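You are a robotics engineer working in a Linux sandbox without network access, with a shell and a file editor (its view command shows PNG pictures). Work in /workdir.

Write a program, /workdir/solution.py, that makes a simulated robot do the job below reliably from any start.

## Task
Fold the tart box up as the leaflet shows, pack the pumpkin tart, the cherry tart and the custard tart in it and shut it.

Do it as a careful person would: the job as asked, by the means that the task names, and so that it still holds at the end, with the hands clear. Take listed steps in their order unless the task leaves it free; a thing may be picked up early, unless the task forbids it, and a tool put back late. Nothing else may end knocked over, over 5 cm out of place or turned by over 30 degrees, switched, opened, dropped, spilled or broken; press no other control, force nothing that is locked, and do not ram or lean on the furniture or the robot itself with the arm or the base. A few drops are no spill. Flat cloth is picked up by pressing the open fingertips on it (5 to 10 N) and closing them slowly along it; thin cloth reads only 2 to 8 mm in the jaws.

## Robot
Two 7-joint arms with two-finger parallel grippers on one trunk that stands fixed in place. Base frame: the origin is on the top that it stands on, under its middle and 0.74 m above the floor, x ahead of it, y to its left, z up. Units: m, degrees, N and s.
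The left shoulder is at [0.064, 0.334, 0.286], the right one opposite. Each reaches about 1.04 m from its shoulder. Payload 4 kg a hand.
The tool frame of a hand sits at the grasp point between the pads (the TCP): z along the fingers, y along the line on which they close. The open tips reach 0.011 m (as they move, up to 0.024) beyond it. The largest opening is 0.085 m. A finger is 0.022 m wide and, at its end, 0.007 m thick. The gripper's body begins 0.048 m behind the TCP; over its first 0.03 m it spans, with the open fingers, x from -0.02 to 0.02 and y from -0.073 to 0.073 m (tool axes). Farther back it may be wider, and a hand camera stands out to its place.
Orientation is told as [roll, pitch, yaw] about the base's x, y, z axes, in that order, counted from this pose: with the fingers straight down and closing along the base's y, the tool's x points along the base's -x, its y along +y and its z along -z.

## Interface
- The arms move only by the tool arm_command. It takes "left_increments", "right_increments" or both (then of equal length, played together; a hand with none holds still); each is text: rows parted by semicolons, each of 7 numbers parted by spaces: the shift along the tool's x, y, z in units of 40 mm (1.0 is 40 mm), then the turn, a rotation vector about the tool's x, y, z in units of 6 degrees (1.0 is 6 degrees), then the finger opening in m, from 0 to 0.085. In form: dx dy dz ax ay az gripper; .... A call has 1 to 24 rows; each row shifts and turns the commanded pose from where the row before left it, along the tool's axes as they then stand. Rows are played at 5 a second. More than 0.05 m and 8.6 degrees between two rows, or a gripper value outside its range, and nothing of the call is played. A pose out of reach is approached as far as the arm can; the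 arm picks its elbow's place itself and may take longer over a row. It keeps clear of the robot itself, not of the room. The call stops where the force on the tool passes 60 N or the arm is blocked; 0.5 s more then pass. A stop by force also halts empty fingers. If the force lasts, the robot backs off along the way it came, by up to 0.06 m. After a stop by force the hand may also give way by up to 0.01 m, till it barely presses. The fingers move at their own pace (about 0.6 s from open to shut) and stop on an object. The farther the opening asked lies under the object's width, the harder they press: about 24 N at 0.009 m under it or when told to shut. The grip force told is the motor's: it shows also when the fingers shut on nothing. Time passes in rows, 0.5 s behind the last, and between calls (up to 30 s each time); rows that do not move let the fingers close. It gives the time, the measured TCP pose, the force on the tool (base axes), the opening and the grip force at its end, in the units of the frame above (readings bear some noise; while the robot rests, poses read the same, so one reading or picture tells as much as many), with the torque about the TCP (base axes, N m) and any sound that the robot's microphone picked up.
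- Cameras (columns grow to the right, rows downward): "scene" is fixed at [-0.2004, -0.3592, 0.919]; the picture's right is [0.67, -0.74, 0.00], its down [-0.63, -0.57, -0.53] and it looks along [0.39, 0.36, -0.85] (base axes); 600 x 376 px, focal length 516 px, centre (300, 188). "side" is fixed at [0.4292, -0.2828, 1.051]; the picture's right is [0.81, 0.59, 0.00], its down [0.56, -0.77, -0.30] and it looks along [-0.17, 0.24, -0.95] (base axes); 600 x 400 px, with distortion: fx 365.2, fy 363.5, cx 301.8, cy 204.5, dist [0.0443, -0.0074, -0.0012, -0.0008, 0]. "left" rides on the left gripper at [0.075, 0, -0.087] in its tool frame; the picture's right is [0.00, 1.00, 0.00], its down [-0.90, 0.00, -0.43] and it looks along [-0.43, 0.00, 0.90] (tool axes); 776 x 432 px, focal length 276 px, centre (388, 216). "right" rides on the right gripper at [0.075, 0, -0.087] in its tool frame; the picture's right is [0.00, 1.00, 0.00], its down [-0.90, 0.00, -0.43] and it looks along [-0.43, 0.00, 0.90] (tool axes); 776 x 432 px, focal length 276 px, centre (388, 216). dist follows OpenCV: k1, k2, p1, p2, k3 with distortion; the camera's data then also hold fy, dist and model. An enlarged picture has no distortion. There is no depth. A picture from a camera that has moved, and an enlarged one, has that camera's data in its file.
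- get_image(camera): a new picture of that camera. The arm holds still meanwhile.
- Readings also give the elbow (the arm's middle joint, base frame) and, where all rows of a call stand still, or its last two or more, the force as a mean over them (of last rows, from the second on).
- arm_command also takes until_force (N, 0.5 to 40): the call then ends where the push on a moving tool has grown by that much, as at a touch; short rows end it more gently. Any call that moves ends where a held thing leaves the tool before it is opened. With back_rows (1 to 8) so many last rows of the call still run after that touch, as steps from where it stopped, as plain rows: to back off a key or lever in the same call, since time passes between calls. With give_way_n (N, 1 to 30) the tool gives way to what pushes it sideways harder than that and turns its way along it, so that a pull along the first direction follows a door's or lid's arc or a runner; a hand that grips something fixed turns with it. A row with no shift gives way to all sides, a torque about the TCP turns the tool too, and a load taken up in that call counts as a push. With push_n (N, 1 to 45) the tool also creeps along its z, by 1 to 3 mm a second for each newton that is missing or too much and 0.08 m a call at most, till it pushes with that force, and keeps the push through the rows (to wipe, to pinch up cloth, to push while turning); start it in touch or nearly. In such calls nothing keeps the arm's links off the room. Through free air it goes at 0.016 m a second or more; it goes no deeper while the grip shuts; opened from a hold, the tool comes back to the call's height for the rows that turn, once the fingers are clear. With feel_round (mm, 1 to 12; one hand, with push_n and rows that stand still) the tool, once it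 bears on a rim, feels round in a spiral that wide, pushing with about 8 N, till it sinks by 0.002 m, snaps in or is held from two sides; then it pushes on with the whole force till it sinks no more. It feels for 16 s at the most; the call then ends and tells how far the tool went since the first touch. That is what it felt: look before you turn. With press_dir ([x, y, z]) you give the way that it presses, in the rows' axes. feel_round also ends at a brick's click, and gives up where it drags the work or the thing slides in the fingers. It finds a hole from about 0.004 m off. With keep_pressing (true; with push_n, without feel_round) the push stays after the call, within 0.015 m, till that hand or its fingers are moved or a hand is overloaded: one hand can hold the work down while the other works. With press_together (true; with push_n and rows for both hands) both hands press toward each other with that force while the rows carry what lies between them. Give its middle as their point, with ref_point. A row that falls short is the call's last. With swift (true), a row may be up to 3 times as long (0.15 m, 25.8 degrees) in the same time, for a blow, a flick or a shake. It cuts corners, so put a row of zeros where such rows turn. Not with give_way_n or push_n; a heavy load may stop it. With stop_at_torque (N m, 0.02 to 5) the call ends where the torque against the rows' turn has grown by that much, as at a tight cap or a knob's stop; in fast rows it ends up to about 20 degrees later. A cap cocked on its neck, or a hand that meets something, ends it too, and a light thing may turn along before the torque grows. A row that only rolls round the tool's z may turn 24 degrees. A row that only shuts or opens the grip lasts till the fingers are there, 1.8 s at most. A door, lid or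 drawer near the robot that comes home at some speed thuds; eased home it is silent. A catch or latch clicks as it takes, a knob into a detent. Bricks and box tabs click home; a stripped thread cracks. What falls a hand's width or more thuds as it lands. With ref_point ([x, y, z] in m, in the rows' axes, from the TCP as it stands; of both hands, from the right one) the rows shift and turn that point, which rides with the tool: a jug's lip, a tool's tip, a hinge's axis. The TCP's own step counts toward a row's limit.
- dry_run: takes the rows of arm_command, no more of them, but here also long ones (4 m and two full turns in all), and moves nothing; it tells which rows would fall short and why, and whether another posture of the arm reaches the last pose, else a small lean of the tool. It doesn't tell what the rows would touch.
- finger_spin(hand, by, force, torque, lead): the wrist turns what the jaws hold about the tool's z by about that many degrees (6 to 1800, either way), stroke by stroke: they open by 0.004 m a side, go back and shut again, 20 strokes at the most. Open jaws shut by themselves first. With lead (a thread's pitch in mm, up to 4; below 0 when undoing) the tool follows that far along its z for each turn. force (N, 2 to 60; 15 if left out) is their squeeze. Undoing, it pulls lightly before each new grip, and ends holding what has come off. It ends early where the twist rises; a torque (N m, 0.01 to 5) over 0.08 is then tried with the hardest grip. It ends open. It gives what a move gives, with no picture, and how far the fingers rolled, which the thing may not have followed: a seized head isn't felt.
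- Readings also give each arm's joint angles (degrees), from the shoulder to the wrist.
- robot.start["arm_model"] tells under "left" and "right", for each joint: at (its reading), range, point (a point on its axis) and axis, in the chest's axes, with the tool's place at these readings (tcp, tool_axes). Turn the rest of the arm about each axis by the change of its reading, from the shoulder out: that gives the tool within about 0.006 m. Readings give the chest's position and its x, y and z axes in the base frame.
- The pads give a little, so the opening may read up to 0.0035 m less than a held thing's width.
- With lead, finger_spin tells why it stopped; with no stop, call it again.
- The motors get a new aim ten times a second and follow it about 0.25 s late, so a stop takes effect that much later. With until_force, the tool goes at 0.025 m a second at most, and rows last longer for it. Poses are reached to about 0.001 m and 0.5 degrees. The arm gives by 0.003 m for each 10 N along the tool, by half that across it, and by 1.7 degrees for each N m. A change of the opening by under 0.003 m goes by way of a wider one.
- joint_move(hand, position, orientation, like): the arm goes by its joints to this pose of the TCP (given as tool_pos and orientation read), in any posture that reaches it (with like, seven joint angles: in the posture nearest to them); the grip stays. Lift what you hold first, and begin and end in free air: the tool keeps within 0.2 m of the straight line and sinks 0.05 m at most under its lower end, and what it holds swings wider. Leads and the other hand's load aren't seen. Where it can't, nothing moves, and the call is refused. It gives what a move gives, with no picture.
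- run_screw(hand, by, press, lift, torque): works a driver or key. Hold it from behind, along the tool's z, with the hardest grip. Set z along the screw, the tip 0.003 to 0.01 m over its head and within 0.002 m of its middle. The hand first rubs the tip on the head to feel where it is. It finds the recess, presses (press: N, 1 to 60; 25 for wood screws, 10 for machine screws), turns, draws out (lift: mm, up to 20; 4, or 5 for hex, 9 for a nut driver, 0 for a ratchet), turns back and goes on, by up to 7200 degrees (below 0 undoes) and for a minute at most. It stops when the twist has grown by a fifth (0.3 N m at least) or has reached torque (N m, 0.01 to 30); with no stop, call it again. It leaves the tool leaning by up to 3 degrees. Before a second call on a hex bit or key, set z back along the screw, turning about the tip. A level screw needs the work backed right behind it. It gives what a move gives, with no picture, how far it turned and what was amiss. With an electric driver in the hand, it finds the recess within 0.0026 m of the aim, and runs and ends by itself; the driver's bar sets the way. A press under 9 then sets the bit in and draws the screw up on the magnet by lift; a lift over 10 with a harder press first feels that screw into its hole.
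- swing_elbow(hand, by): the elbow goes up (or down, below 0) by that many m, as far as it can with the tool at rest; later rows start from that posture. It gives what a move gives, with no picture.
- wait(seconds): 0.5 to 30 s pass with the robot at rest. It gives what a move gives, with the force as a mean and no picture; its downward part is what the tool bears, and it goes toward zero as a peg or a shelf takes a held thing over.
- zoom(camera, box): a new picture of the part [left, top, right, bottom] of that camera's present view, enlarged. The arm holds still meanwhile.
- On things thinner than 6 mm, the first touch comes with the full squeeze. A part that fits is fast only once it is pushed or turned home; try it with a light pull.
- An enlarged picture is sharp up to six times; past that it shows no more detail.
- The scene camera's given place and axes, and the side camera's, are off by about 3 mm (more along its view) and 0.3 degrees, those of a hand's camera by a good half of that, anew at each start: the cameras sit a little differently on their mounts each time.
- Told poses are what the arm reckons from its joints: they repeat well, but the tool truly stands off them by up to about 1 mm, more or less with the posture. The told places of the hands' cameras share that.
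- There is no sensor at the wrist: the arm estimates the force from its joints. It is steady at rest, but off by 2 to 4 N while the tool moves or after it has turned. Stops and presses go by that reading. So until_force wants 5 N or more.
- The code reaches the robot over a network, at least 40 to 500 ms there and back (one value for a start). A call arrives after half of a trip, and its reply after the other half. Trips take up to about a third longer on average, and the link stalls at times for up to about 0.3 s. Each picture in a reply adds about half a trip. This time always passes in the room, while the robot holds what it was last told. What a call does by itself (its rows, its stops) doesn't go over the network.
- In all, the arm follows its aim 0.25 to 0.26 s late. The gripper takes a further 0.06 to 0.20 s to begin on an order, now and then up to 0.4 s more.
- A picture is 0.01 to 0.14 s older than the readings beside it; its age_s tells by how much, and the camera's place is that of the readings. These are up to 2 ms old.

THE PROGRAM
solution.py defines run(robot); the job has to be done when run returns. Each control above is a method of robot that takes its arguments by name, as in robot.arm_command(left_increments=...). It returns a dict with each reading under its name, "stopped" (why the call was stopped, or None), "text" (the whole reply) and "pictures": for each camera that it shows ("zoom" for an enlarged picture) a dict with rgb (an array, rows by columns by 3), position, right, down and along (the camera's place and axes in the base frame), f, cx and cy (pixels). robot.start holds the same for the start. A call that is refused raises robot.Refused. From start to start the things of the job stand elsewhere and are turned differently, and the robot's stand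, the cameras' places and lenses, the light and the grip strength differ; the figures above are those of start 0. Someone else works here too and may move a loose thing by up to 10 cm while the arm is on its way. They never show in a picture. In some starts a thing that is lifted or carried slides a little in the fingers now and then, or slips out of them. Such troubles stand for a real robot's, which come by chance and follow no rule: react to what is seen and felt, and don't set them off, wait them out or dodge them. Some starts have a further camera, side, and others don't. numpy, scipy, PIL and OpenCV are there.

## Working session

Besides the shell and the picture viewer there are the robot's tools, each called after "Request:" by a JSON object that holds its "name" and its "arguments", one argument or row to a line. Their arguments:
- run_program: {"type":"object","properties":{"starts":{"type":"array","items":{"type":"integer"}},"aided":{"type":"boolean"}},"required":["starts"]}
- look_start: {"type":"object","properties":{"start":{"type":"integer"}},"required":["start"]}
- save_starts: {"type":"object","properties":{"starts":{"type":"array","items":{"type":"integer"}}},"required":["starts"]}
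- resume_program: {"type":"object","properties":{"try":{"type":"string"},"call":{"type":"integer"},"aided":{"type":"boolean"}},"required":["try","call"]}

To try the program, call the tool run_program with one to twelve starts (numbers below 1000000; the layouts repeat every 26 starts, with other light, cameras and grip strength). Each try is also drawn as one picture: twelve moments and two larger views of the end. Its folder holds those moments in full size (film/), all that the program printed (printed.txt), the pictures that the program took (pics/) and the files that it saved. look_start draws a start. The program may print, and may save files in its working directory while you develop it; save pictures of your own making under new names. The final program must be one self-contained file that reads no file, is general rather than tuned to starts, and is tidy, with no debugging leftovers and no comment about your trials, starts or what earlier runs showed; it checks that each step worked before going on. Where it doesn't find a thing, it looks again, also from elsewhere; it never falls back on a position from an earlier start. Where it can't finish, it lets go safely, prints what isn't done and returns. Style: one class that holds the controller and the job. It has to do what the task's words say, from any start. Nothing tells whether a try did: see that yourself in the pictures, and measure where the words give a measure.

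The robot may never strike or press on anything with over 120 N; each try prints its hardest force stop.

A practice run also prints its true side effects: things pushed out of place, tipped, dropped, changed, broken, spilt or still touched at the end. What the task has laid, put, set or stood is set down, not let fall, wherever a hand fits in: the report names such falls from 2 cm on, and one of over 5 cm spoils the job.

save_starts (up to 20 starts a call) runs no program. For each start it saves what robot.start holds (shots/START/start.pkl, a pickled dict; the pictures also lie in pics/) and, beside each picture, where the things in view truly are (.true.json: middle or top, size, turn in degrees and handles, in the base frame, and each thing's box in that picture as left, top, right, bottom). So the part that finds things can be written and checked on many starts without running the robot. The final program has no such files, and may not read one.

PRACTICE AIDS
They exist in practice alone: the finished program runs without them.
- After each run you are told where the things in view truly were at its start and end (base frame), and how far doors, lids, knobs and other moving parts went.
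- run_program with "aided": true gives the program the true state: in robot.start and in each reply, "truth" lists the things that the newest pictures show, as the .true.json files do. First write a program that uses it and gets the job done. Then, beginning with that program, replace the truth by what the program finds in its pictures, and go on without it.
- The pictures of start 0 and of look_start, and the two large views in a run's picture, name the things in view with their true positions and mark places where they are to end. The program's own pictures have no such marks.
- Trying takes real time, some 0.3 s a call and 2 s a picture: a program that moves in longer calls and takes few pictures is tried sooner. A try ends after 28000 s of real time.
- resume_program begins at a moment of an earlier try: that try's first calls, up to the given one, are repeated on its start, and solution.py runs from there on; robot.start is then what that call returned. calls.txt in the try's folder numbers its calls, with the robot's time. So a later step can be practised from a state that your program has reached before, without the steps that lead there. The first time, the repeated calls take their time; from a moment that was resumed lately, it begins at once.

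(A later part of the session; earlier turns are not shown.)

Request:
{"name": "run_program", "arguments": {
  "starts": [1],
  "aided": true
}}

```text
start 1: the program ran to its end; ended at 1 s after 5 calls; force stops 0; side effects: none; picture: runs/003_start1/film.png
truly, at the start (base frame, m): tart box middle [0.124, 0.177, 0.002], turned -169.0 degrees; pumpkin tart middle [0.252, 0.385, 0.019], turned -4.0 degrees; tart box inside top [0.125, 0.176, 0.003], turned -169.0 degrees; cherry tart middle [0.258, 0.471, 0.019], turned -4.0 degrees; custard tart middle [0.265, 0.556, 0.019], turned -4.0 degrees; tart box leaflet middle [0.57, 0.052, 0.133], turned -103.0 degrees; tart box left back ear middle [0.245, 0.102, 0.002], turned to 0.0 degrees (shut 90.0, open 0.0); tart box left lid wing middle [0.253, 0.006, 0.002], turned to 0.0 degrees (shut 90.0, open 0.0); tart board middle [0.258, 0.471, 0.005], turned -4.0 degrees; tart box left side middle [0.227, 0.197, 0.002], turned to 0.0 degrees (shut 90.0, open 0.0); tart box lid middle [0.159, -0.009, 0.002], turned to 0.0 degrees (shut 90.0, open 0.0); tart box back wall middle [0.142, 0.082, 0.002], turned to -0.0 degrees (shut 90.0, open 0.0); tart box lid flap middle [0.175, -0.095, 0.002], turned to 0.0 degrees (shut 90.0, open 0.0); tart box left front ear middle [0.209, 0.294, 0.002], turned to -0.0 degrees (shut 90.0, open 0.0); tart box right lid wing middle [0.066, -0.029, 0.002], turned to 0.0 degrees (shut 90.0, open 0.0)
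truly, at the end (base frame, m): tart box middle [0.124, 0.177, 0.002], turned -169.0 degrees; pumpkin tart middle [0.252, 0.385, 0.019], turned -4.0 degrees; tart box inside top [0.125, 0.176, 0.003], turned -169.0 degrees; cherry tart middle [0.258, 0.471, 0.019], turned -4.0 degrees; custard tart middle [0.265, 0.556, 0.019], turned -4.0 degrees; tart box leaflet middle [0.57, 0.052, 0.133], turned -103.0 degrees; tart box left back ear middle [0.245, 0.102, 0.002], turned to 0.0 degrees (shut 90.0, open 0.0); tart box left lid wing middle [0.253, 0.006, 0.002], turned to 0.0 degrees (shut 90.0, open 0.0); tart board middle [0.258, 0.471, 0.005], turned -4.0 degrees; tart box left side middle [0.227, 0.197, 0.002], turned to 0.0 degrees (shut 90.0, open 0.0); tart box lid middle [0.159, -0.009, 0.002], turned to 0.0 degrees (shut 90.0, open 0.0); tart box back wall middle [0.142, 0.082, 0.002], turned to -0.0 degrees (shut 90.0, open 0.0); tart box lid flap middle [0.175, -0.095, 0.002], turned to 0.0 degrees (shut 90.0, open 0.0); tart box left front ear middle [0.209, 0.294, 0.002], turned to -0.0 degrees (shut 90.0, open 0.0); tart box right lid wing middle [0.066, -0.029, 0.002], turned to 0.0 degrees (shut 90.0, open 0.0)
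truly, parts that move: tart box left back ear turns from 90 (shut) to 0 (open) degrees: 0 at the start, 0 to 0 on the way, 0 at the end; tart box left lid wing turns from 90 (shut) to 0 (open) degrees: 0 at the start, 0 to 0 on the way, 0 at the end; tart box left side turns from 90 (shut) to 0 (open) degrees: 0 at the start, 0 to 0 on the way, 0 at the end; tart box lid turns from 90 (shut) to 0 (open) degrees: 0 at the start, 0 to 0 on the way, 0 at the end; tart box back wall turns from 90 (shut) to 0 (open) degrees: -0 at the start, -0 to -0 on the way, -0 at the end; tart box lid flap turns from 90 (shut) to 0 (open) degrees: 0 at the start, 0 to 0 on the way, 0 at the end; tart box left front ear turns from 90 (shut) to 0 (open) degrees: -0 at the start, -0 to -0 on the way, -0 at the end; tart box right lid wing turns from 90 (shut) to 0 (open) degrees: 0 at the start, 0 to 0 on the way, 0 at the end
'tilt': 0, 'foot_top_z': [0.0, 0.003]}, {'name': 'pumpkin tart', 'centre': [0.252, 0.385, 0.019], 'size': [0.053, 0.053, 0.018], 'yaw': -4.0, 'tilt': 0, 'foot_top_z': [0.01, 0.028]}, {'name': 'tart box inside', 'top': [0.125, 0.176, 0.003], 'size': [0.141, 0.116], 'yaw': -169.0}, {'name': 'cherry tart', 'centre': [0.258, 0.471, 0.019], 'size': [0.053, 0.053, 0.018], 'yaw': -4.0, 'tilt': 0, 'foot_top_z': [0.01, 0.028]}, {'name': 'custard tart', 'centre': [0.265, 0.556, 0.019], 'size': [0.053, 0.053, 0.018], 'yaw': -4.0, 'tilt': 0, 'foot_top_z': [0.01, 0.028]}, {'name': 'tart box leaflet', 'centre': [0.57, 0.052, 0.133], 'size': [0.42, 0.193, 0.265], 'yaw': -103.0, 'tilt': 0, 'foot_top_z': [0.0, 0.265]}, {'name': 'tart box left back ear', 'centre': [0.245, 0.102, 0.002], 'handles': [[0.239, 0.083, 0.002]], 'moves': 'turns', 'axis': [-0.98, -0.18, 0.0], 'pivot': [0.241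, 0.125, 0.002], 'now': 0.0, 'shut_open': [90.0, 0.0]}, {'name': 'tart box left lid wing', 'centre': [0.253, 0.006, 0.002], 'handles': [[0.264, -0.001, 0.002]], 'moves': 'turns', 'axis': [0.18, -0.98, 0.0], 'pivot': [0.237, 0.006, 0.002], 'now': 0.0, 'shut_open': [90.0, 0.0]}, {'name': 'tart board', 'centre': [0.258, 0.471, 0.005], 'size': [0.13, 0.26, 0.01], 'yaw': -4.0, 'tilt': 0, 'foot_top_z': [0.0, 0.01]}, {'name': 'tart box left side', 'centre': [0.227, 0.197, 0.002], 'moves': 'turns', 'axis': [0.18, -0.98, 0.0], 'pivot': [0.207, 0.193, 0.002], 'now': 0.0, 'shut_open': [90.0, 0.0]}, {'name': 'tart box lid', 'centre': [0.159, -0.009, 0.002], 'moves': 'turns', 'axis': [-0.98, -0.18, 0.0], 'pivot': [0.146, 0.062, 0.002], 'now': 0.0, 'shut_open': [90.0, 0.0]}, {'name': 'tart box back wall', 'centre': [0.142, 0.082, 0.002], 'moves': 'turns', 'axis': [-0.98, -0.18, 0.0], 'pivot': [0.138, 0.102, 0.002], 'now': -0.0, 'shut_open': [90.0, 0.0]}, {'name': 'tart box lid flap', 'centre': [0.175, -0.095, 0.002], 'handles': [[0.177, -0.103, 0.002]], 'moves': 'turns', 'axis': [-0.98, -0.18, 0.0], 'pivot': [0.172, -0.079, 0.002], 'now': 0.0, 'shut_open': [90.0, 0.0]}, {'name': 'tart box left front ear', 'centre': [0.209, 0.294, 0.002], 'handles': [[0.197, 0.311, 0.002]], 'moves': 'turns', 'axis': [0.98, 0.18, 0.0], 'pivot': [0.214, 0.269, 0.002], 'now': -0.0, 'shut_open': [90.0, 0.0]}, {'name': 'tart box right lid wing', 'centre': [0.066, -0.029, 0.002], 'handles': [[0.058, -0.039, 0.002]], 'moves': 'turns', 'axis': [-0.18, 0.98, 0.0], 'pivot': [0.081, -0.023, 0.002], 'now': 0.0, 'shut_open': [90.0, 0.0]}]
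```

```bash
cd /workdir; ls -R runs/003_start1; head -c 1500 runs/003_start1/printed.txt; cat runs/003_start1/calls.txt; grep -n "arm_command" runs/003_start1/printed.txt | cut -c1-400
```

```text
runs/003_start1:
calls.txt
film
film.png
pics
printed.txt
solution.py

runs/003_start1/film:
00_0s.png
01_0s.png
02_0s.png
03_0s.png
04_0s.png
05_0s.png
06_1s.png
07_1s.png
08_1s.png
09_1s.png
10_1s.png
11_1s.png

runs/003_start1/pics:
000_left.json
000_left.png
000_right.json
000_right.png
000_scene.json
000_scene.png
000_side.json
000_side.png
001_zoom.json
001_zoom.png
002_zoom.json
002_zoom.png
003_zoom.json
003_zoom.png
004_zoom.json
004_zoom.png
005_zoom.json
005_zoom.png
1.71 times; it has an f, cx and cy of its own
{'position': array([-0.3371, -0.1695,  0.7721]), 'right': array([ 0.6072, -0.7945,  0.    ]), 'down': array([-0.581 , -0.444 , -0.6821]), 'along': array([ 0.5419,  0.4142, -0.7313]), 'f': 882.8, 'cx': 87.3, 'cy': 321.3, 'age_s': 0.03, 'rgb': (376, 600, 3)}
3.76 times; it has an f, cx and cy of its own
{'position': array([-0.3371, -0.1695,  0.7721]), 'right': array([ 0.6072, -0.7945,  0.    ]), 'down': array([-0.581 , -0.444 , -0.6821]), 'along': array([ 0.5419,  0.4142, -0.7313]), 'f': 1942.1, 'cx': -245.2, 'cy': 556.5, 'age_s': 0.027, 'rgb': (376, 600, 3)}
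3.76 times; it has an f, cx and cy of its own
{'position': array([-0.3371, -0.1695,  0.7721]), 'right': array([ 0.6072, -0.7945,  0.    ]), 'down': array([-0.581 , -0.444 , -0.6821]), 'along': array([ 0.5419,  0.4142, -0.7313]), 'f': 1942.1, 'cx': -528.0, 'cy': 556.5, 'age_s': 0.046, 'rgb': (376, 600, 3)}
3.76 times; it has an f, cx and cy of its own
{'position': array([-0.3371, -0.1695,  0.7721]), 'right': array([ 0.6072, -0.7945,  0.    ]), 'down': array([-0.581 , -0.444 , -0.6821]), 'along': array([ 0.5419,  0.4142, -0.7313]), 'f': 1942.1, 'cx': -282.8, 'cy': 330.9, 'age_s': 0.019, 'rgb': (376, 600, 3)}
3.42 times; it has an f, cx and cy of its own
{'position': array([-0.3371, -0.1695,  0.7721]), 'right': array([ 0.6072, -0.7945,  0.    ]), 'down': array([-0.581 , -0.444 , -0.6821]), 'along': array([ 0.5419,  0.4142, -0.7313]), 'f': 1765.6, 'cx': -425.5, 'cy': 266.6, 'age_s'1 0.1 s zoom
2 0.2 s zoom
3 0.3 s zoom
4 0.5 s zoom
5 0.6 s zoom
```

```bash
cd /workdir; cat > solution.py <<'E'
import numpy as np
from PIL import Image
def run(robot):
    ims=[]
    for j in range(3):
      row=[]
      for i in range(2):
        r=robot.zoom(camera='scene',box=[312+i*100,88+j*62.7,412+i*100,88+(j+1)*62.7])
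        row.append(r['pictures']['zoom']['rgb'])
      ims.append(np.hstack(row))
    Image.fromarray(np.vstack(ims)).save('leaflet8.png')
    print([m for m in dir(robot) if not m.startswith('_')])
E
```

```text
(no output)
```

Request:
{"name": "run_program", "arguments": {
  "starts": [8]
}}

```text
start 8: the program ran to its end; ended at 1 s after 6 calls; force stops 0; side effects: none; picture: runs/004_start8/film.png
truly, at the start (base frame, m): tart box middle [0.186, -0.139, 0.002], turned 154.0 degrees; pumpkin tart middle [0.188, 0.093, 0.019], turned -3.0 degrees; tart box inside top [0.185, -0.14, 0.003], turned 154.0 degrees; cherry tart middle [0.193, 0.179, 0.019], turned -3.0 degrees; custard tart middle [0.197, 0.265, 0.019], turned -3.0 degrees; tart box leaflet middle [0.552, -0.243, 0.133], turned -80.0 degrees; tart box left front ear middle [0.323, -0.095, 0.002], turned to -0.0 degrees (shut 90.0, open 0.0); tart box left side middle [0.28, -0.184, 0.002], turned to 0.0 degrees (shut 90.0, open 0.0); tart box inner wall middle [0.248, -0.009, 0.002], turned to 0.0 degrees (shut 90.0, open 0.0); tart box wall top middle [0.238, -0.03, 0.002], turned to -0.0 degrees (shut 90.0, open 0.0); tart box front wall middle [0.228, -0.051, 0.002], turned to -0.0 degrees (shut 90.0, open 0.0); tart board middle [0.193, 0.179, 0.005], turned -3.0 degrees; tart box left back ear middle [0.238, -0.271, 0.002], turned to 0.0 degrees (shut 90.0, open 0.0)
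truly, at the end (base frame, m): tart box middle [0.186, -0.139, 0.002], turned 154.0 degrees; pumpkin tart middle [0.188, 0.093, 0.019], turned -3.0 degrees; tart box inside top [0.185, -0.14, 0.003], turned 154.0 degrees; cherry tart middle [0.193, 0.179, 0.019], turned -3.0 degrees; custard tart middle [0.197, 0.265, 0.019], turned -3.0 degrees; tart box leaflet middle [0.552, -0.243, 0.133], turned -80.0 degrees; tart box left front ear middle [0.323, -0.095, 0.002], turned to -0.0 degrees (shut 90.0, open 0.0); tart box left side middle [0.28, -0.184, 0.002], turned to 0.0 degrees (shut 90.0, open 0.0); tart box inner wall middle [0.248, -0.009, 0.002], turned to 0.0 degrees (shut 90.0, open 0.0); tart box wall top middle [0.238, -0.03, 0.002], turned to -0.0 degrees (shut 90.0, open 0.0); tart box front wall middle [0.228, -0.051, 0.002], turned to -0.0 degrees (shut 90.0, open 0.0); tart board middle [0.193, 0.179, 0.005], turned -3.0 degrees; tart box left back ear middle [0.238, -0.271, 0.002], turned to 0.0 degrees (shut 90.0, open 0.0)
truly, parts that move: tart box left front ear turns from 90 (shut) to 0 (open) degrees: -0 at the start, -0 to -0 on the way, -0 at the end; tart box left side turns from 90 (shut) to 0 (open) degrees: 0 at the start, 0 to 0 on the way, 0 at the end; tart box inner wall turns from 90 (shut) to 0 (open) degrees: 0 at the start, 0 to 0 on the way, 0 at the end; tart box wall top turns from 90 (shut) to 0 (open) degrees: -0 at the start, -0 to -0 on the way, -0 at the end; tart box front wall turns from 90 (shut) to 0 (open) degrees: -0 at the start, -0 to -0 on the way, -0 at the end; tart box left back ear turns from 90 (shut) to 0 (open) degrees: 0 at the start, 0 to 0 on the way, 0 at the end
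['Refused', 'start']
```

```bash
cd /workdir; ls runs/004_start8 . 
```

```text
.:
pics
runs
shots
solution.py
start0
tools

runs/004_start8:
calls.txt
film
film.png
leaflet8.png
pics
printed.txt
solution.py
```

View /workdir/runs/004_start8/leaflet8.png

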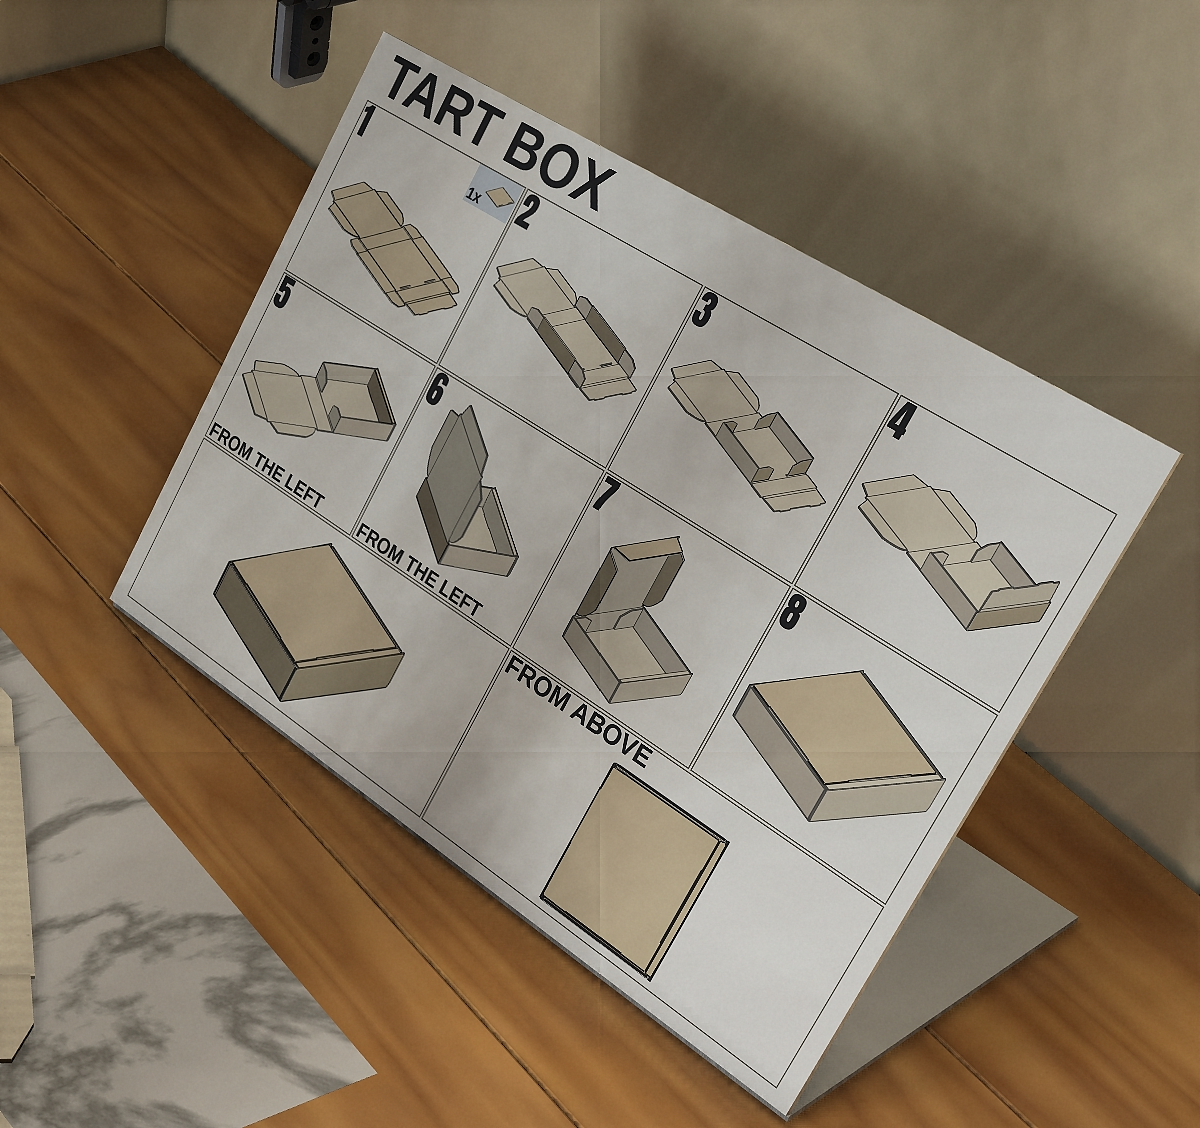

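```bash
cd /workdir; cat > tools/geom.py <<'E'
import json,pickle,glob,numpy as np,collections
acc=collections.defaultdict(list)
for s in range(26):
    T={}
    for f in glob.glob(f'shots/{s}/pics/*.true.json'):
        for t in json.load(open(f))['things']: T[t['name']]=t
    b=T['tart box']; c=np.array(b['centre'][:2])
    # refine yaw
    a=np.radians(b['yaw'])
    if 'tart box left side' in T and 'tart box right side' in T:
        d=np.array(T['tart box right side']['centre'][:2])-T['tart box left side']['centre'][:2]; a=np.arctan2(d[1],d[0])
    R=np.array([[np.cos(a),np.sin(a)],[-np.sin(a),np.cos(a)]])
    for n,t in T.items():
        if not n.startswith('tart box') or 'leaflet' in n: continue
        for k in ('centre','pivot','top'):
            if k in t: acc[n,k].append(R@(np.array(t[k][:2])-c))
        if 'handles' in t: acc[n,'h'].append(R@(np.array(t['handles'][0][:2])-c))
    if 'tart box leaflet' in T: print(s,'leaflet',T['tart box leaflet']['centre'],T['tart box leaflet']['yaw'])
for k in sorted(acc): print(k,np.round(np.mean(acc[k],0)*1000,1),np.round(np.std(acc[k],0)*1000,1),len(acc[k]))
E
python3 tools/geom.py
python3 - <<'E'
import pickle,numpy as np
for s in range(26):
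    d=pickle.load(open(f'/workdir/shots/{s}/start.pkl','rb'))
    print(s,d['left_tool_pos'],d['left_orientation'],d['right_tool_pos'],d['right_orientation'],d['chest position'],d['arm_model']['left']['point'][0],d['arm_model']['right']['point'][0], np.round(d['pictures']['scene']['position'],2),np.round(d['pictures']['side']['position'],2))
E
```

```text
1 leaflet [0.57, 0.052, 0.133] -103.0
7 leaflet [0.461, -0.044, 0.133] -137.0
8 leaflet [0.552, -0.243, 0.133] -80.0
15 leaflet [0.55, -0.169, 0.133] -98.0
17 leaflet [0.435, -0.112, 0.133] -130.0
19 leaflet [0.416, -0.119, 0.133] -150.0
20 leaflet [0.438, -0.094, 0.133] -123.0
24 leaflet [0.463, -0.077, 0.133] -129.0
('tart box', 'centre') [0. 0.] [0. 0.] 26
('tart box back wall', 'centre') [ 0.2 97.1] [0.5 0.3] 18
('tart box back wall', 'pivot') [ 0.1 76.5] [0.4 0.4] 18
('tart box front wall', 'centre') [  0.  -97.4] [0.6 0.3] 22
('tart box front wall', 'pivot') [  0.1 -76.7] [0.5 0.4] 22
('tart box inner wall', 'centre') [-1.000e-01 -1.446e+02] [0.9 0.5] 22
('tart box inner wall', 'h') [-1.000e-01 -1.569e+02] [0.9 0.3] 22
('tart box inner wall', 'pivot') [  -0.  -124.5] [0.7 0.2] 22
('tart box inside', 'top') [0.  1.5] [0.4 0.4] 26
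('tart box left back ear', 'centre') [-104.3   96.6] [0.4 0.5] 14
('tart box left back ear', 'h') [-95.9 113.7] [0.5 0.4] 14
('tart box left back ear', 'pivot') [-105.2   73.2] [0.4 0.4] 14
('tart box left front ear', 'centre') [-104.5  -99. ] [0.6 0.5] 22
('tart box left front ear', 'h') [ -96.  -118.4] [0.8 0.6] 22
('tart box left front ear', 'pivot') [-105.3  -73.2] [0.5 0.6] 22
('tart box left lid wing', 'centre') [-94.8 192.1] [0.8 0.4] 7
('tart box left lid wing', 'h') [-104.3  201. ] [1.1 0.5] 7
('tart box left lid wing', 'pivot') [-79.2 189.4] [0.7 0.3] 7
('tart box left side', 'centre') [-1.046e+02 -1.000e-01] [0.3 0.5] 20
('tart box left side', 'pivot') [-83.9  -0. ] [0.4 0.6] 20
('tart box lid', 'centre') [  0.3 189.1] [1.  0.1] 6
('tart box lid', 'pivot') [  0.3 117.4] [0.5 0.3] 6
('tart box lid flap', 'centre') [  1.1 276.5] [1.  0.3] 4
('tart box lid flap', 'h') [  0.8 285.2] [0.9 0.2] 4
('tart box lid flap', 'pivot') [  0.9 260.3] [0.7 0.2] 4
('tart box right back ear', 'centre') [104.6  96.4] [0.4 0.5] 13
('tart box right back ear', 'h') [100.3 113.4] [0.4 0.7] 13
('tart box right back ear', 'pivot') [105.4  73. ] [0.4 0.5] 13
('tart box right front ear', 'centre') [104.3 -99.2] [0.5 0.6] 16
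('tart box right front ear', 'h') [ 100.1 -118.7] [0.6 0.6] 16
('tart box right front ear', 'pivot') [105.1 -73.5] [0.5 0.6] 16
('tart box right lid wing', 'centre') [ 95.5 191.7] [0.7 0.5] 7
('tart box right lid wing', 'h') [104.8 200.4] [0.7 0.5] 7
('tart box right lid wing', 'pivot') [ 79.8 188.9] [0.6 0.5] 7
('tart box right side', 'centre') [ 1.046e+02 -1.000e-01] [0.5 0.4] 16
('tart box right side', 'pivot') [84.1 -0.2] [0.4 0.6] 16
('tart box wall top', 'centre') [   0.  -121.2] [0.8 0.4] 22
('tart box wall top', 'pivot') [  -0.  -117.8] [0.7 0.4] 22
0 [0.3759, 0.0282, 0.2786] [-0.1, -0.1, 0.0] [0.446, -0.3108, 0.2343] [0.0, 0.0, 0.0] [-0.0, -0.0002, 0.2857] [0.06, 0.33, -0.1283] [0.06, -0.33, -0.1283] [-0.2  -0.36  0.92] [ 0.43 -0.28  1.05]
1 [0.5014, 0.5608, 0.2394] [0.0, 0.1, 0.1] [0.3702, 0.0698, 0.3117] [0.1, 0.0, 0.0] [0.0002, -0.0001, 0.2857] [0.06, 0.33, -0.1283] [0.06, -0.33, -0.1283] [-0.34 -0.17  0.77] [ 0.44 -0.55  0.52]
2 [0.5426, 0.0309, 0.3293] [0.0, 0.0, 0.0] [0.5515, -0.3817, 0.2552] [0.0, 0.0, 0.0] [-0.0, -0.0, 0.2858] [0.06, 0.33, -0.1283] [0.06, -0.33, -0.1283] [1.02 0.8  0.81] [0.45 1.2  0.62]
3 [0.5387, 0.0707, 0.2932] [0.1, 0.0, 0.0] [0.4674, -0.2777, 0.2705] [0.0, 0.1, -0.1] [-0.0001, 0.0001, 0.286] [0.06, 0.33, -0.1283] [0.06, -0.33, -0.1283] [0.47 0.73 0.62] [ 0.26 -0.08  1.09]
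4 [0.3721, -0.0556, 0.3329] [-0.1, 0.0, 0.0] [0.1678, -0.6626, 0.3379] [0.0, 0.0, 0.0] [-0.0001, 0.0, 0.2858] [0.06, 0.33, -0.1283] [0.06, -0.33, -0.1283] [0.52 0.19 0.83] [0.74 0.75 0.51]
5 [0.4363, 0.144, 0.3338] [0.1, -0.1, -0.1] [0.43, -0.1635, 0.2457] [0.0, 0.0, 0.1] [0.0, -0.0001, 0.2859] [0.06, 0.33, -0.1283] [0.06, -0.33, -0.1283] [0.59 0.72 0.81] [0.92 1.62 0.55]
6 [0.424, 0.1771, 0.3224] [0.0, 0.1, 0.0] [0.4362, -0.1473, 0.2824] [-0.1, 0.0, 0.0] [-0.0, -0.0002, 0.2859] [0.06, 0.33, -0.1283] [0.06, -0.33, -0.1283] [0.5  1.24 1.29] [1.12 1.35 0.56]
7 [0.4832, 0.5102, 0.2713] [0.0, 0.0, 0.0] [0.3707, 0.0627, 0.299] [0.0, 0.0, 0.0] [0.0001, 0.0001, 0.2858] [0.06, 0.33, -0.1283] [0.06, -0.33, -0.1283] [-0.08 -0.24  0.75] [-0.88  0.01  0.44]
8 [0.3973, 0.3702, 0.3149] [-0.1, 0.0, -0.1] [0.4535, -0.0795, 0.3256] [0.0, -0.1, 0.1] [-0.0001, 0.0001, 0.2858] [0.06, 0.33, -0.1283] [0.06, -0.33, -0.1283] [-0.18 -1.02  0.89] [ 0.29 -0.94  0.35]
9 [0.5419, -0.0481, 0.3213] [0.0, -0.1, 0.1] [0.3043, -0.3455, 0.3151] [0.0, 0.0, 0.0] [0.0, 0.0, 0.2859] [0.06, 0.33, -0.1283] [0.06, -0.33, -0.1283] [-0.27  0.41  0.83] [ 0.36 -0.04  1.09]
10 [0.5424, -0.0327, 0.3244] [0.0, 0.0, -0.1] [0.4348, -0.4111, 0.2833] [0.0, 0.0, 0.0] [-0.0001, 0.0001, 0.2857] [0.06, 0.33, -0.1283] [0.06, -0.33, -0.1283] [1.1  0.46 0.78] [1.35 1.   0.43]
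11 [0.4408, 0.1304, 0.2511] [0.0, 0.0, -0.1] [0.3909, -0.2435, 0.3399] [0.1, 0.0, -0.1] [-0.0003, 0.0001, 0.2859] [0.06, 0.33, -0.1283] [0.06, -0.33, -0.1283] [0.52 0.83 0.61] [1.15 1.39 0.62]
12 [0.455, 0.066, 0.246] [0.0, 0.0, 0.0] [0.5292, -0.336, 0.2782] [0.0, 0.0, 0.0] [0.0, -0.0001, 0.2858] [0.06, 0.33, -0.1283] [0.06, -0.33, -0.1283] [-0.19  0.21  0.88] [1.09 0.78 0.44]
13 [0.4535, 0.0805, 0.3302] [-0.1, -0.1, 0.0] [0.5259, -0.3418, 0.2783] [0.0, -0.1, 0.0] [0.0002, -0.0, 0.2859] [0.06, 0.33, -0.1283] [0.06, -0.33, -0.1283] [1.13 1.02 1.12] [0.57 0.77 0.49]
14 [0.432, 0.1582, 0.3012] [0.0, 0.0, 0.0] [0.4039, -0.2188, 0.3362] [0.1, 0.0, 0.0] [0.0002, 0.0001, 0.2858] [0.06, 0.33, -0.1283] [0.06, -0.33, -0.1283] [0.47 0.57 0.93] [1.51 1.69 0.84]
15 [0.4615, 0.3533, 0.2632] [0.0, -0.1, 0.0] [0.4549, -0.0683, 0.2864] [0.0, 0.0, 0.0] [-0.0001, 0.0001, 0.2859] [0.06, 0.33, -0.1283] [0.06, -0.33, -0.1283] [-0.66 -0.63  0.86] [-0.38 -1.07  0.43]
16 [0.5437, -0.0015, 0.3184] [0.0, 0.0, 0.0] [0.4771, -0.4064, 0.3258] [0.0, 0.0, 0.0] [0.0001, 0.0001, 0.2858] [0.06, 0.33, -0.1283] [0.06, -0.33, -0.1283] [0.54 0.56 0.8 ] [ 0.48 -0.15  1.08]
17 [0.4134, 0.5573, 0.3353] [-0.2, 0.0, 0.0] [0.3754, 0.0311, 0.3132] [0.1, 0.0, -0.1] [-0.0, -0.0, 0.2858] [0.06, 0.33, -0.1283] [0.06, -0.33, -0.1283] [-0.32  0.13  0.86] [-0.93 -0.07  0.47]
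18 [0.4332, 0.1532, 0.2941] [0.0, 0.1, -0.1] [0.486, -0.2434, 0.2345] [0.0, -0.1, -0.1] [-0.0001, -0.0001, 0.2858] [0.06, 0.33, -0.1283] [0.06, -0.33, -0.1283] [0.36 0.84 1.12] [0.74 1.08 0.59]
19 [0.4498, 0.5673, 0.3134] [0.0, 0.0, 0.0] [0.3715, 0.0567, 0.2821] [0.1, 0.2, -0.3] [-0.0, 0.0002, 0.2859] [0.06, 0.33, -0.1283] [0.06, -0.33, -0.1283] [-1.04  0.36  1.25] [-1.36  0.1   0.61]
20 [0.4322, 0.4539, 0.3105] [-0.1, -0.1, -0.1] [0.3761, 0.0023, 0.2911] [0.0, 0.0, 0.0] [0.0001, -0.0, 0.2857] [0.06, 0.33, -0.1283] [0.06, -0.33, -0.1283] [-0.41 -0.14  0.79] [-0.71 -0.67  0.41]
21 [0.4513, 0.0881, 0.2758] [0.0, 0.1, 0.0] [0.4608, -0.2879, 0.3251] [0.0, 0.0, 0.0] [0.0, 0.0002, 0.2858] [0.06, 0.33, -0.1283] [0.06, -0.33, -0.1283] [0.31 0.81 0.7 ] [ 0.38 -0.04  1.11]
22 [0.4913, 0.2327, 0.2396] [0.0, -0.1, 0.1] [0.501, -0.2085, 0.2455] [0.0, 0.1, 0.1] [0.0, -0.0001, 0.2856] [0.06, 0.33, -0.1283] [0.06, -0.33, -0.1283] [-0.23  0.55  0.89] [-0.71  0.98  0.39]
23 [0.457, 0.0531, 0.2382] [0.1, -0.1, 0.0] [0.4688, -0.387, 0.319] [0.0, -0.1, 0.0] [-0.0, 0.0002, 0.2859] [0.06, 0.33, -0.1283] [0.06, -0.33, -0.1283] [0.49 0.84 0.65] [ 0.66 -0.11  1.41]
24 [0.5235, 0.5643, 0.2572] [0.0, 0.0, 0.0] [0.3762, 0.0066, 0.2731] [0.0, 0.0, 0.0] [-0.0, 0.0001, 0.2858] [0.06, 0.33, -0.1283] [0.06, -0.33, -0.1283] [-0.23  0.16  0.89] [-0.5  -0.05  0.33]
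25 [0.3755, -0.0246, 0.2759] [0.0, 0.0, 0.0] [0.2949, -0.3533, 0.2352] [0.1, 0.0, -0.3] [-0.0001, -0.0001, 0.2859] [0.06, 0.33, -0.1283] [0.06, -0.33, -0.1283] [-0.1  -0.01  0.8 ] [0.81 0.74 0.37]
```

```bash
cd /workdir; mkdir -p dev; cat > dev/lib.py <<'E'
import numpy as np, cv2, time
from scipy.spatial.transform import Rotation as Rot, Slerp
from PIL import Image
np.set_printoptions(precision=4, suppress=True, linewidth=200)
R0=np.diag([-1.,1.,-1.])
def rpy(r,p,y): return Rot.from_euler('xyz',[r,p,y],degrees=True).as_matrix()@R0
def to_rpy(R): return Rot.from_matrix(R@R0).as_euler('xyz',degrees=True)
def rot(axis,deg):
    a=np.array(axis,float); return Rot.from_rotvec(a/np.linalg.norm(a)*np.radians(deg)).as_matrix()
def unit(v): v=np.array(v,float); return v/np.linalg.norm(v)
def frame(z,x):
    z=unit(z); x=np.array(x,float); x=unit(x-z*(x@z)); return np.column_stack([x,np.cross(z,x),z])
HANDS=('left','right')
class Dev:
    def __init__(s,robot):
        s.robot=robot; s.r=dict(robot.start); s.T={}; s.n=0
        s.take(robot.start)
        s.cmd={h:s.pose(h) for h in HANDS}
        s.grip={h:min(.085,max(0,s.r[h+'_grip_width'])) for h in HANDS}
        for h in HANDS:
            if s.grip[h]<0.003: s.grip[h]=0
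    def take(s,r):
        s.r.update(r)
        if r.get('truth'):
            for t in r['truth']: s.T[t['name'].replace('tart box ','')]=dict(t,at=s.r['time'])
        return r
    def pose(s,h): return np.array(s.r[h+'_tool_pos'],float),rpy(*s.r[h+'_orientation'])
    def sync(s):
        for h in HANDS: s.cmd[h]=s.pose(h)
    def plan(s,paths,step=0.04,turn=8.0):
        # paths: {hand:[(p,R,g),...]} equal lengths
        n=len(next(iter(paths.values()))); out={h:[] for h in paths}
        cur={h:s.cmd[h]+(s.grip[h],) for h in paths}
        for i in range(n):
            k=1; tg={}
            for h in paths:
                w=paths[h][i]; p,R=w[0],w[1]; g=w[2] if len(w)>2 and w[2] is not None else cur[h][2]
                p=cur[h][0] if p is None else np.array(p,float); R=cur[h][1] if R is None else R
                tg[h]=(p,R,g)
                k=max(k,int(np.ceil(np.linalg.norm(p-cur[h][0])/step-1e-6)),int(np.ceil(np.degrees(Rot.from_matrix(cur[h][1].T@R).magnitude())/turn-1e-6)))
            for h in paths:
                p,R,g=tg[h]; rv=Rot.from_matrix(cur[h][1].T@R).as_rotvec()
                for j in range(1,k+1):
                    out[h].append((cur[h][0]+(p-cur[h][0])*j/k,cur[h][1]@Rot.from_rotvec(rv*j/k).as_matrix(),g))
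                cur[h]=tg[h]
        return out
    def rows(s,h,ws):
        p,R=s.cmd[h]; o=[]
        for q,Q,g in ws:
            o.append(' '.join('%.5f'%v for v in [*(R.T@(q-p)/0.04),*(np.degrees(Rot.from_matrix(R.T@Q).as_rotvec())/6),g])); p,R=q,Q
        return ';'.join(o)
    def move(s,step=0.04,turn=8.0,quiet=True,tag='',left=None,right=None,**kw):
        paths={h:v for h,v in (('left',left),('right',right)) if v is not None}
        pl=s.plan(paths,step,turn); n=len(next(iter(pl.values())))
        for i in range(0,n,24):
            r=s.take(s.robot.arm_command(**{h+'_increments':s.rows(h,pl[h][i:i+24]) for h in pl},**kw)); s.n+=1
            for h in pl:
                w=pl[h][i:i+24][-1]; s.cmd[h]=w[:2]; s.grip[h]=w[2]
            extra=[l for l in r['text'].split('\n') if not l.startswith(('left_','right_','chest','time'))]
            if not quiet or r['stopped'] or extra:
                print(f'#{s.n} {tag} t={r["time"]:.1f}',r['stopped'] or '',*extra,*[s.brief(h) for h in pl])
            if r['stopped'] or kw.get('push_n') or kw.get('give_way_n'):
                for h in pl: s.cmd[h]=s.pose(h)
                if r['stopped']: return r
        return r
    def go(s,h,*ws,**kw): return s.move(**{h:list(ws)},**kw)
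    def brief(s,h):
        p,R=s.pose(h); e=(p-s.cmd[h][0])*1000
        return f'| {h[0]} p={p} err={np.round(e,1)} rot_err={np.degrees(Rot.from_matrix(R.T@s.cmd[h][1]).magnitude()):.1f} F={s.r[h+"_force"]} w={s.r[h+"_grip_width"]}'
    def call(s,name,**kw):
        r=s.take(getattr(s.robot,name)(**kw)); s.n+=1; return r
    def pic(s,cam,name=None):
        r=s.call('get_image',camera=cam); P=r['pictures'][cam]
        if name: Image.fromarray(P['rgb']).save(name+'.png')
        return P
    def zoom_at(s,cam,P,pt,half,name=None):
        u=proj(P,pt); d=(np.array(pt)-P['position'])@P['along']; hw=half*P['f']/d; H,W=P['rgb'].shape[:2]; hh=hw*H/W
        b=[max(0,u[0]-hw),max(0,u[1]-hh),min(W,u[0]+hw),min(H,u[1]+hh)]
        r=s.call('zoom',camera=cam,box=[float(x) for x in b]); Z=r['pictures']['zoom']
        if name: Image.fromarray(Z['rgb']).save(name+'.png')
        return Z
    def angles(s):
        now=s.r['time']
        return ' '.join(f"{n.replace('left ','L').replace('right ','R').replace(' ','_')}={t['now']:.0f}" for n,t in sorted(s.T.items()) if 'now' in t and now-t['at']<1.5 and abs(t['now'])>=.5)
    def box(s):
        b=s.T['tart box']; a=b['yaw']
        return np.array([*b['centre'][:2],0.]),rot([0,0,1],a)
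def proj(P,X):
    d=np.array(X,float)-P['position']; z=d@P['along']
    return np.stack([P['cx']+P['f']*(d@P['right'])/z,P['cy']+P.get('fy',P['f'])*(d@P['down'])/z],-1)
E
cat > dev/mk.sh <<'E'
#!/bin/bash
cd /workdir; cat "$@" > solution.py; python3 -m py_compile solution.py
E
chmod +x dev/mk.sh
cat > dev/e1.py <<'E'
def run(robot):
    d=Dev(robot)
    c,B=d.box()
    R=rpy(0,25.5,0)
    cam=np.array([.075,0,-.087])
    for k,(pos,hh) in enumerate([([0.2,0.13,0.42],0)]):
        t=time.time()
        r=d.go('left',(np.array(pos)-R@cam,R,.085),quiet=False)
        print(r['text'],list(r.get('pictures',{})),r.keys(),time.time()-t)
        P=d.pic('left','top')
        print(P['along'],d.r['time'])
        d.zoom_at('left',P,c+B@[0,-.08,0],.16,'z1')
        d.zoom_at('left',P,c+B@[0,.05,0],.16,'z2')
        d.zoom_at('left',P,c+B@[0,.2,0],.16,'z3')
    r=d.call('dry_run',left_increments='0 0 1 0 0 0 0.085; 0 0 20 0 0 0 0.085')
    print(r)
E
dev/mk.sh dev/lib.py dev/e1.py
```

```text
(no output)
```

Request:
{"name": "run_program", "arguments": {
  "starts": [0],
  "aided": true
}}

```text
start 0: the program ran to its end; ended at 5 s after 6 calls; force stops 0; side effects: none; picture: runs/005_start0/film.png
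truly, at the start (base frame, m): tart box middle [0.212, 0.1, 0.002], turned 54.0 degrees; pumpkin tart middle [0.342, -0.288, 0.019], turned 44.0 degrees; tart box inside top [0.21, 0.101, 0.003], turned 54.0 degrees; cherry tart middle [0.283, -0.226, 0.019], turned 44.0 degrees; custard tart middle [0.223, -0.164, 0.019], turned 44.0 degrees; tart box inner wall middle [0.329, 0.016, 0.002], turned to 0.0 degrees (shut 90.0, open 0.0); tart box wall top middle [0.31, 0.03, 0.002], turned to -0.0 degrees (shut 90.0, open 0.0); tart box front wall middle [0.291, 0.044, 0.002], turned to -0.0 degrees (shut 90.0, open 0.0); tart board middle [0.283, -0.226, 0.005], turned 44.0 degrees; tart box right front ear middle [0.353, 0.128, 0.002], turned to -0.0 degrees (shut 90.0, open 0.0); tart box left front ear middle [0.231, -0.042, 0.002], turned to -0.0 degrees (shut 90.0, open 0.0); tart box right side middle [0.273, 0.185, 0.002], turned to 0.0 degrees (shut 90.0, open 0.0); tart box left side middle [0.151, 0.015, 0.002], turned to 0.0 degrees (shut 90.0, open 0.0); tart box back wall middle [0.133, 0.157, 0.002], turned to -0.0 degrees (shut 90.0, open 0.0); tart box right back ear middle [0.194, 0.241, 0.002], turned to 0.0 degrees (shut 90.0, open 0.0); tart box left back ear middle [0.072, 0.072, 0.002], turned to 0.0 degrees (shut 90.0, open 0.0)
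truly, at the end (base frame, m): tart box middle [0.212, 0.1, 0.002], turned 54.0 degrees; pumpkin tart middle [0.342, -0.288, 0.019], turned 44.0 degrees; tart box inside top [0.21, 0.101, 0.003], turned 54.0 degrees; cherry tart middle [0.283, -0.226, 0.019], turned 44.0 degrees; custard tart middle [0.223, -0.164, 0.019], turned 44.0 degrees; tart board middle [0.283, -0.226, 0.005], turned 44.0 degrees; tart box right side middle [0.273, 0.185, 0.002], turned to 0.0 degrees (shut 90.0, open 0.0); tart box back wall middle [0.133, 0.157, 0.002], turned to -0.0 degrees (shut 90.0, open 0.0); tart box front wall middle [0.291, 0.044, 0.002], turned to -0.0 degrees (shut 90.0, open 0.0); tart box right back ear middle [0.194, 0.241, 0.002], turned to 0.0 degrees (shut 90.0, open 0.0); tart box right front ear middle [0.353, 0.128, 0.002], turned to -0.0 degrees (shut 90.0, open 0.0); tart box wall top middle [0.31, 0.03, 0.002], turned to -0.0 degrees (shut 90.0, open 0.0); tart box left side middle [0.151, 0.015, 0.002], turned to 0.0 degrees (shut 90.0, open 0.0); tart box inner wall middle [0.329, 0.016, 0.002], turned to 0.0 degrees (shut 90.0, open 0.0); tart box left back ear middle [0.072, 0.072, 0.002], turned to 0.0 degrees (shut 90.0, open 0.0); tart box left front ear middle [0.231, -0.042, 0.002], turned to -0.0 degrees (shut 90.0, open 0.0)
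truly, parts that move: tart box inner wall turns from 90 (shut) to 0 (open) degrees: 0 at the start, 0 to 0 on the way, 0 at the end; tart box wall top turns from 90 (shut) to 0 (open) degrees: -0 at the start, -0 to -0 on the way, -0 at the end; tart box front wall turns from 90 (shut) to 0 (open) degrees: -0 at the start, -0 to -0 on the way, -0 at the end; tart box right front ear turns from 90 (shut) to 0 (open) degrees: -0 at the start, -0 to -0 on the way, -0 at the end; tart box left front ear turns from 90 (shut) to 0 (open) degrees: -0 at the start, -0 to -0 on the way, -0 at the end; tart box right side turns from 90 (shut) to 0 (open) degrees: 0 at the start, 0 to 0 on the way, 0 at the end; tart box left side turns from 90 (shut) to 0 (open) degrees: 0 at the start, 0 to 0 on the way, 0 at the end; tart box back wall turns from 90 (shut) to 0 (open) degrees: -0 at the start, -0 to -0 on the way, -0 at the end
], 'size': [0.141, 0.116], 'yaw': 54.0}, {'name': 'cherry tart', 'centre': [0.283, -0.226, 0.019], 'size': [0.053, 0.053, 0.018], 'yaw': 44.0, 'tilt': 0, 'foot_top_z': [0.01, 0.028]}, {'name': 'custard tart', 'centre': [0.223, -0.164, 0.019], 'size': [0.053, 0.053, 0.018], 'yaw': 44.0, 'tilt': 0, 'foot_top_z': [0.01, 0.028]}, {'name': 'tart board', 'centre': [0.283, -0.226, 0.005], 'size': [0.13, 0.26, 0.01], 'yaw': 44.0, 'tilt': 0, 'foot_top_z': [0.0, 0.01]}, {'name': 'tart box right side', 'centre': [0.273, 0.185, 0.002], 'moves': 'turns', 'axis': [0.81, -0.58, 0.0], 'pivot': [0.26, 0.169, 0.002], 'now': 0.0, 'shut_open': [90.0, 0.0]}, {'name': 'tart box back wall', 'centre': [0.133, 0.157, 0.002], 'moves': 'turns', 'axis': [0.58, 0.81, 0.0], 'pivot': [0.149, 0.145, 0.002], 'now': -0.0, 'shut_open': [90.0, 0.0]}, {'name': 'tart box front wall', 'centre':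 [0.291, 0.044, 0.002], 'moves': 'turns', 'axis': [-0.58, -0.81, 0.0], 'pivot': [0.274, 0.056, 0.002], 'now': -0.0, 'shut_open': [90.0, 0.0]}, {'name': 'tart box right back ear', 'centre': [0.194, 0.241, 0.002], 'handles': [[0.177, 0.248, 0.002]], 'moves': 'turns', 'axis': [0.58, 0.81, 0.0], 'pivot': [0.213, 0.228, 0.002], 'now': 0.0, 'shut_open': [90.0, 0.0]}, {'name': 'tart box right front ear', 'centre': [0.353, 0.128, 0.002], 'handles': [[0.366, 0.113, 0.002]], 'moves': 'turns', 'axis': [-0.58, -0.81, 0.0], 'pivot': [0.332, 0.143, 0.002], 'now': -0.0, 'shut_open': [90.0, 0.0]}, {'name': 'tart box wall top', 'centre': [0.31, 0.03, 0.002], 'moves': 'turns', 'axis': [-0.58, -0.81, 0.0], 'pivot': [0.307, 0.032, 0.002], 'now': -0.0, 'shut_open': [90.0, 0.0]}, {'name': 'tart box left side', 'centre': [0.151, 0.015, 0.002], 'moves': 'turns', 'axis': [-0.81, 0.58, 0.0], 'pivot': [0.163, 0.032, 0.002], 'now': 0.0, 'shut_open': [90.0, 0.0]}, {'name': 'tart box inner wall', 'centre': [0.329, 0.016, 0.002], 'handles': [[0.339, 0.009, 0.002]], 'moves': 'turns', 'axis': [-0.58, -0.81, 0.0], 'pivot': [0.313, 0.028, 0.002], 'now': 0.0, 'shut_open': [90.0, 0.0]}, {'name': 'tart box left back ear', 'centre': [0.072, 0.072, 0.002], 'handles': [[0.063, 0.088, 0.002]], 'moves': 'turns', 'axis': [0.58, 0.81, 0.0], 'pivot': [0.091, 0.057, 0.002], 'now': 0.0, 'shut_open': [90.0, 0.0]}, {'name': 'tart box left front ear', 'centre': [0.231, -0.042, 0.002], 'handles': [[0.252, -0.047, 0.002]], 'moves': 'turns', 'axis': [-0.58, -0.81, 0.0], 'pivot': [0.21, -0.028, 0.002], 'now': -0.0, 'shut_open': [90.0, 0.0]}], 'pictures': {}}
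```

```bash
cd /workdir; cut -c1-500 runs/005_start0/printed.txt; ls runs/005_start0/pics
```

```text
#1  t=1.8  left joints allow a turn about the tool's z of: [30.0, -330.0] | l p=[0.2299 0.1309 0.3098] err=[-0.3  0.9  0.6] rot_err=0.4 F=[1.2, -0.6, 1.1] w=0.0853
time: 1.8
left_tool_pos: [0.2299, 0.1309, 0.3098]
left_orientation: [-0.2, 25.2, 0.1]
left_force: [1.2, -0.6, 1.1]
left_torque: [0.34, 0.39, -0.13]
left_grip_width: 0.0853
left_finger_force: 0.1
left_joint angles: [29.7, 9.3, -3.9, 101.5, -13.3, 90.5, 148.6]
left_elbow: [0.121, 0.3009, 0.7011]
right_tool_pos: [0.446, -0.3108, 0.2343]
right_orientation: [0.0, 0.0, 0.0]
right_force: [-0.4, -0.6, 1.1]
right_torque: [0.04, -0.16, -0.2]
right_grip_width: 0.0853
right_finger_force: 0.1
right_joint angles: [-34.5, 22.5, -50.6, 101.9, 19.1, 64.7, 157.7]
right_elbow: [0.184, -0.425, 0.6771]
left joints allow a turn about the tool's z of: [30.0, -330.0]
chest position: [-0.0, -0.0002, 0.2857]
chest axes: [[1.0, 0.0, 0.0], [0.0, 1.0, 0.0], [0.0, 0.0, 1.0]] [] dict_keys(['stopped', 'text', 'time', 'left_tool_pos', 'left_orientation', 'left_force', 'left_torque', 'left_grip_width', 'left_finger_force', 'left_joint angles', 'left_elbow', 'right_tool_pos', 'right_orientation', 'right_force', 'right_torque', 'right_grip_width', 'right_finger_force', 'right_joint angles', 'right_elbow', "left joints allow a turn about the tool's z of", 'chest position', 'chest axes', 'truth', 'pictures']) 1
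[ 0.0021 -0.0017 -1.    ] 1.8
{'stopped': None, 'text': 'every row is in reach', 'every row is in reach': '', 'truth': [{'name': 'tart box', 'centre': [0.212, 0.1, 0.002], 'size': [0.168, 0.153, 0.003], 'yaw': 54.0, 'tilt': 0, 'foot_top_z': [0.0, 0.003]}, {'name': 'pumpkin tart', 'centre': [0.342, -0.288, 0.019], 'size': [0.053, 0.053, 0.018], 'yaw': 44.0, 'tilt': 0, 'foot_top_z': [0.01, 0.028]}, {'name': 'tart box inside', 'top': [0.21, 0.101, 0.003], 'size': [0.141, 0.116], 'yaw': 54.0}, {'name': 'cherry tart', 'centre': [
000_left.json
000_left.png
000_right.json
000_right.png
000_scene.json
000_scene.png
000_side.json
000_side.png
002_left.json
002_left.png
003_zoom.json
003_zoom.png
004_zoom.json
004_zoom.png
005_zoom.json
005_zoom.png
```

View /workdir/runs/005_start0/top.png

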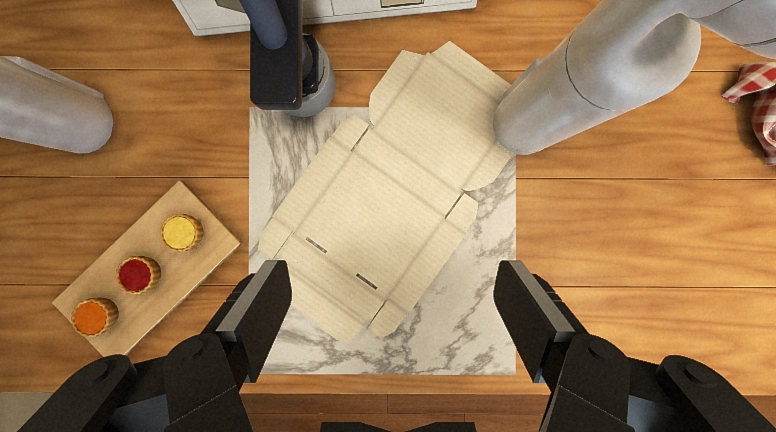

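```bash
cd /workdir; cat > tools/rect.py <<'E'
import json,sys,numpy as np,cv2
from PIL import Image
def load(p):
    P={k:(np.array(v) if isinstance(v,list) else v) for k,v in json.load(open(p+'.json')).items()}
    P['rgb']=np.array(Image.open(p+'.png').convert('RGB')); return P
def rect(P,c,yaw,x0,x1,y0,y1,res,z=0.003):
    X,Y=np.meshgrid(np.arange(x0,x1,res),np.arange(y1,y0,-res))
    a=np.radians(yaw); W=np.stack([c[0]+X*np.cos(a)-Y*np.sin(a),c[1]+X*np.sin(a)+Y*np.cos(a),X*0+z],-1)-P['position']
    d=W@P['along']; u=P['cx']+P['f']*(W@P['right'])/d-.5; v=P['cy']+P['f']*(W@P['down'])/d-.5
    H,Wd=P['rgb'].shape[:2]
    return cv2.remap(P['rgb'],u.astype('f4'),v.astype('f4'),cv2.INTER_CUBIC),(u>0)&(u<Wd-1)&(v>0)&(v<H-1)
if __name__=='__main__':
    out=None
    for k in (4,3,5):
        im,m=rect(load(f'runs/005_start0/pics/00{k}_zoom'),[.2118,.1003],54.3,-.15,.15,-.19,.31,.0004)
        if out is None: out=im; M=m
        else: out[m&~M]=im[m&~M]; M|=m
    for x in range(-140,150,20):
        u=int((x+150)/.4); cv2.line(out,(u,0),(u,8),(255,0,0)); cv2.putText(out,str(x),(u-14,22),0,.35,(255,0,0))
    for y in range(-180,310,20):
        v=int((310-y)/.4); cv2.line(out,(0,v),(8,v),(255,0,0)); cv2.putText(out,str(y),(10,v+4),0,.35,(255,0,0))
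    Image.fromarray(out).save('pics/blank.png')
E
python3 tools/rect.py
```

```text
(no output)
```

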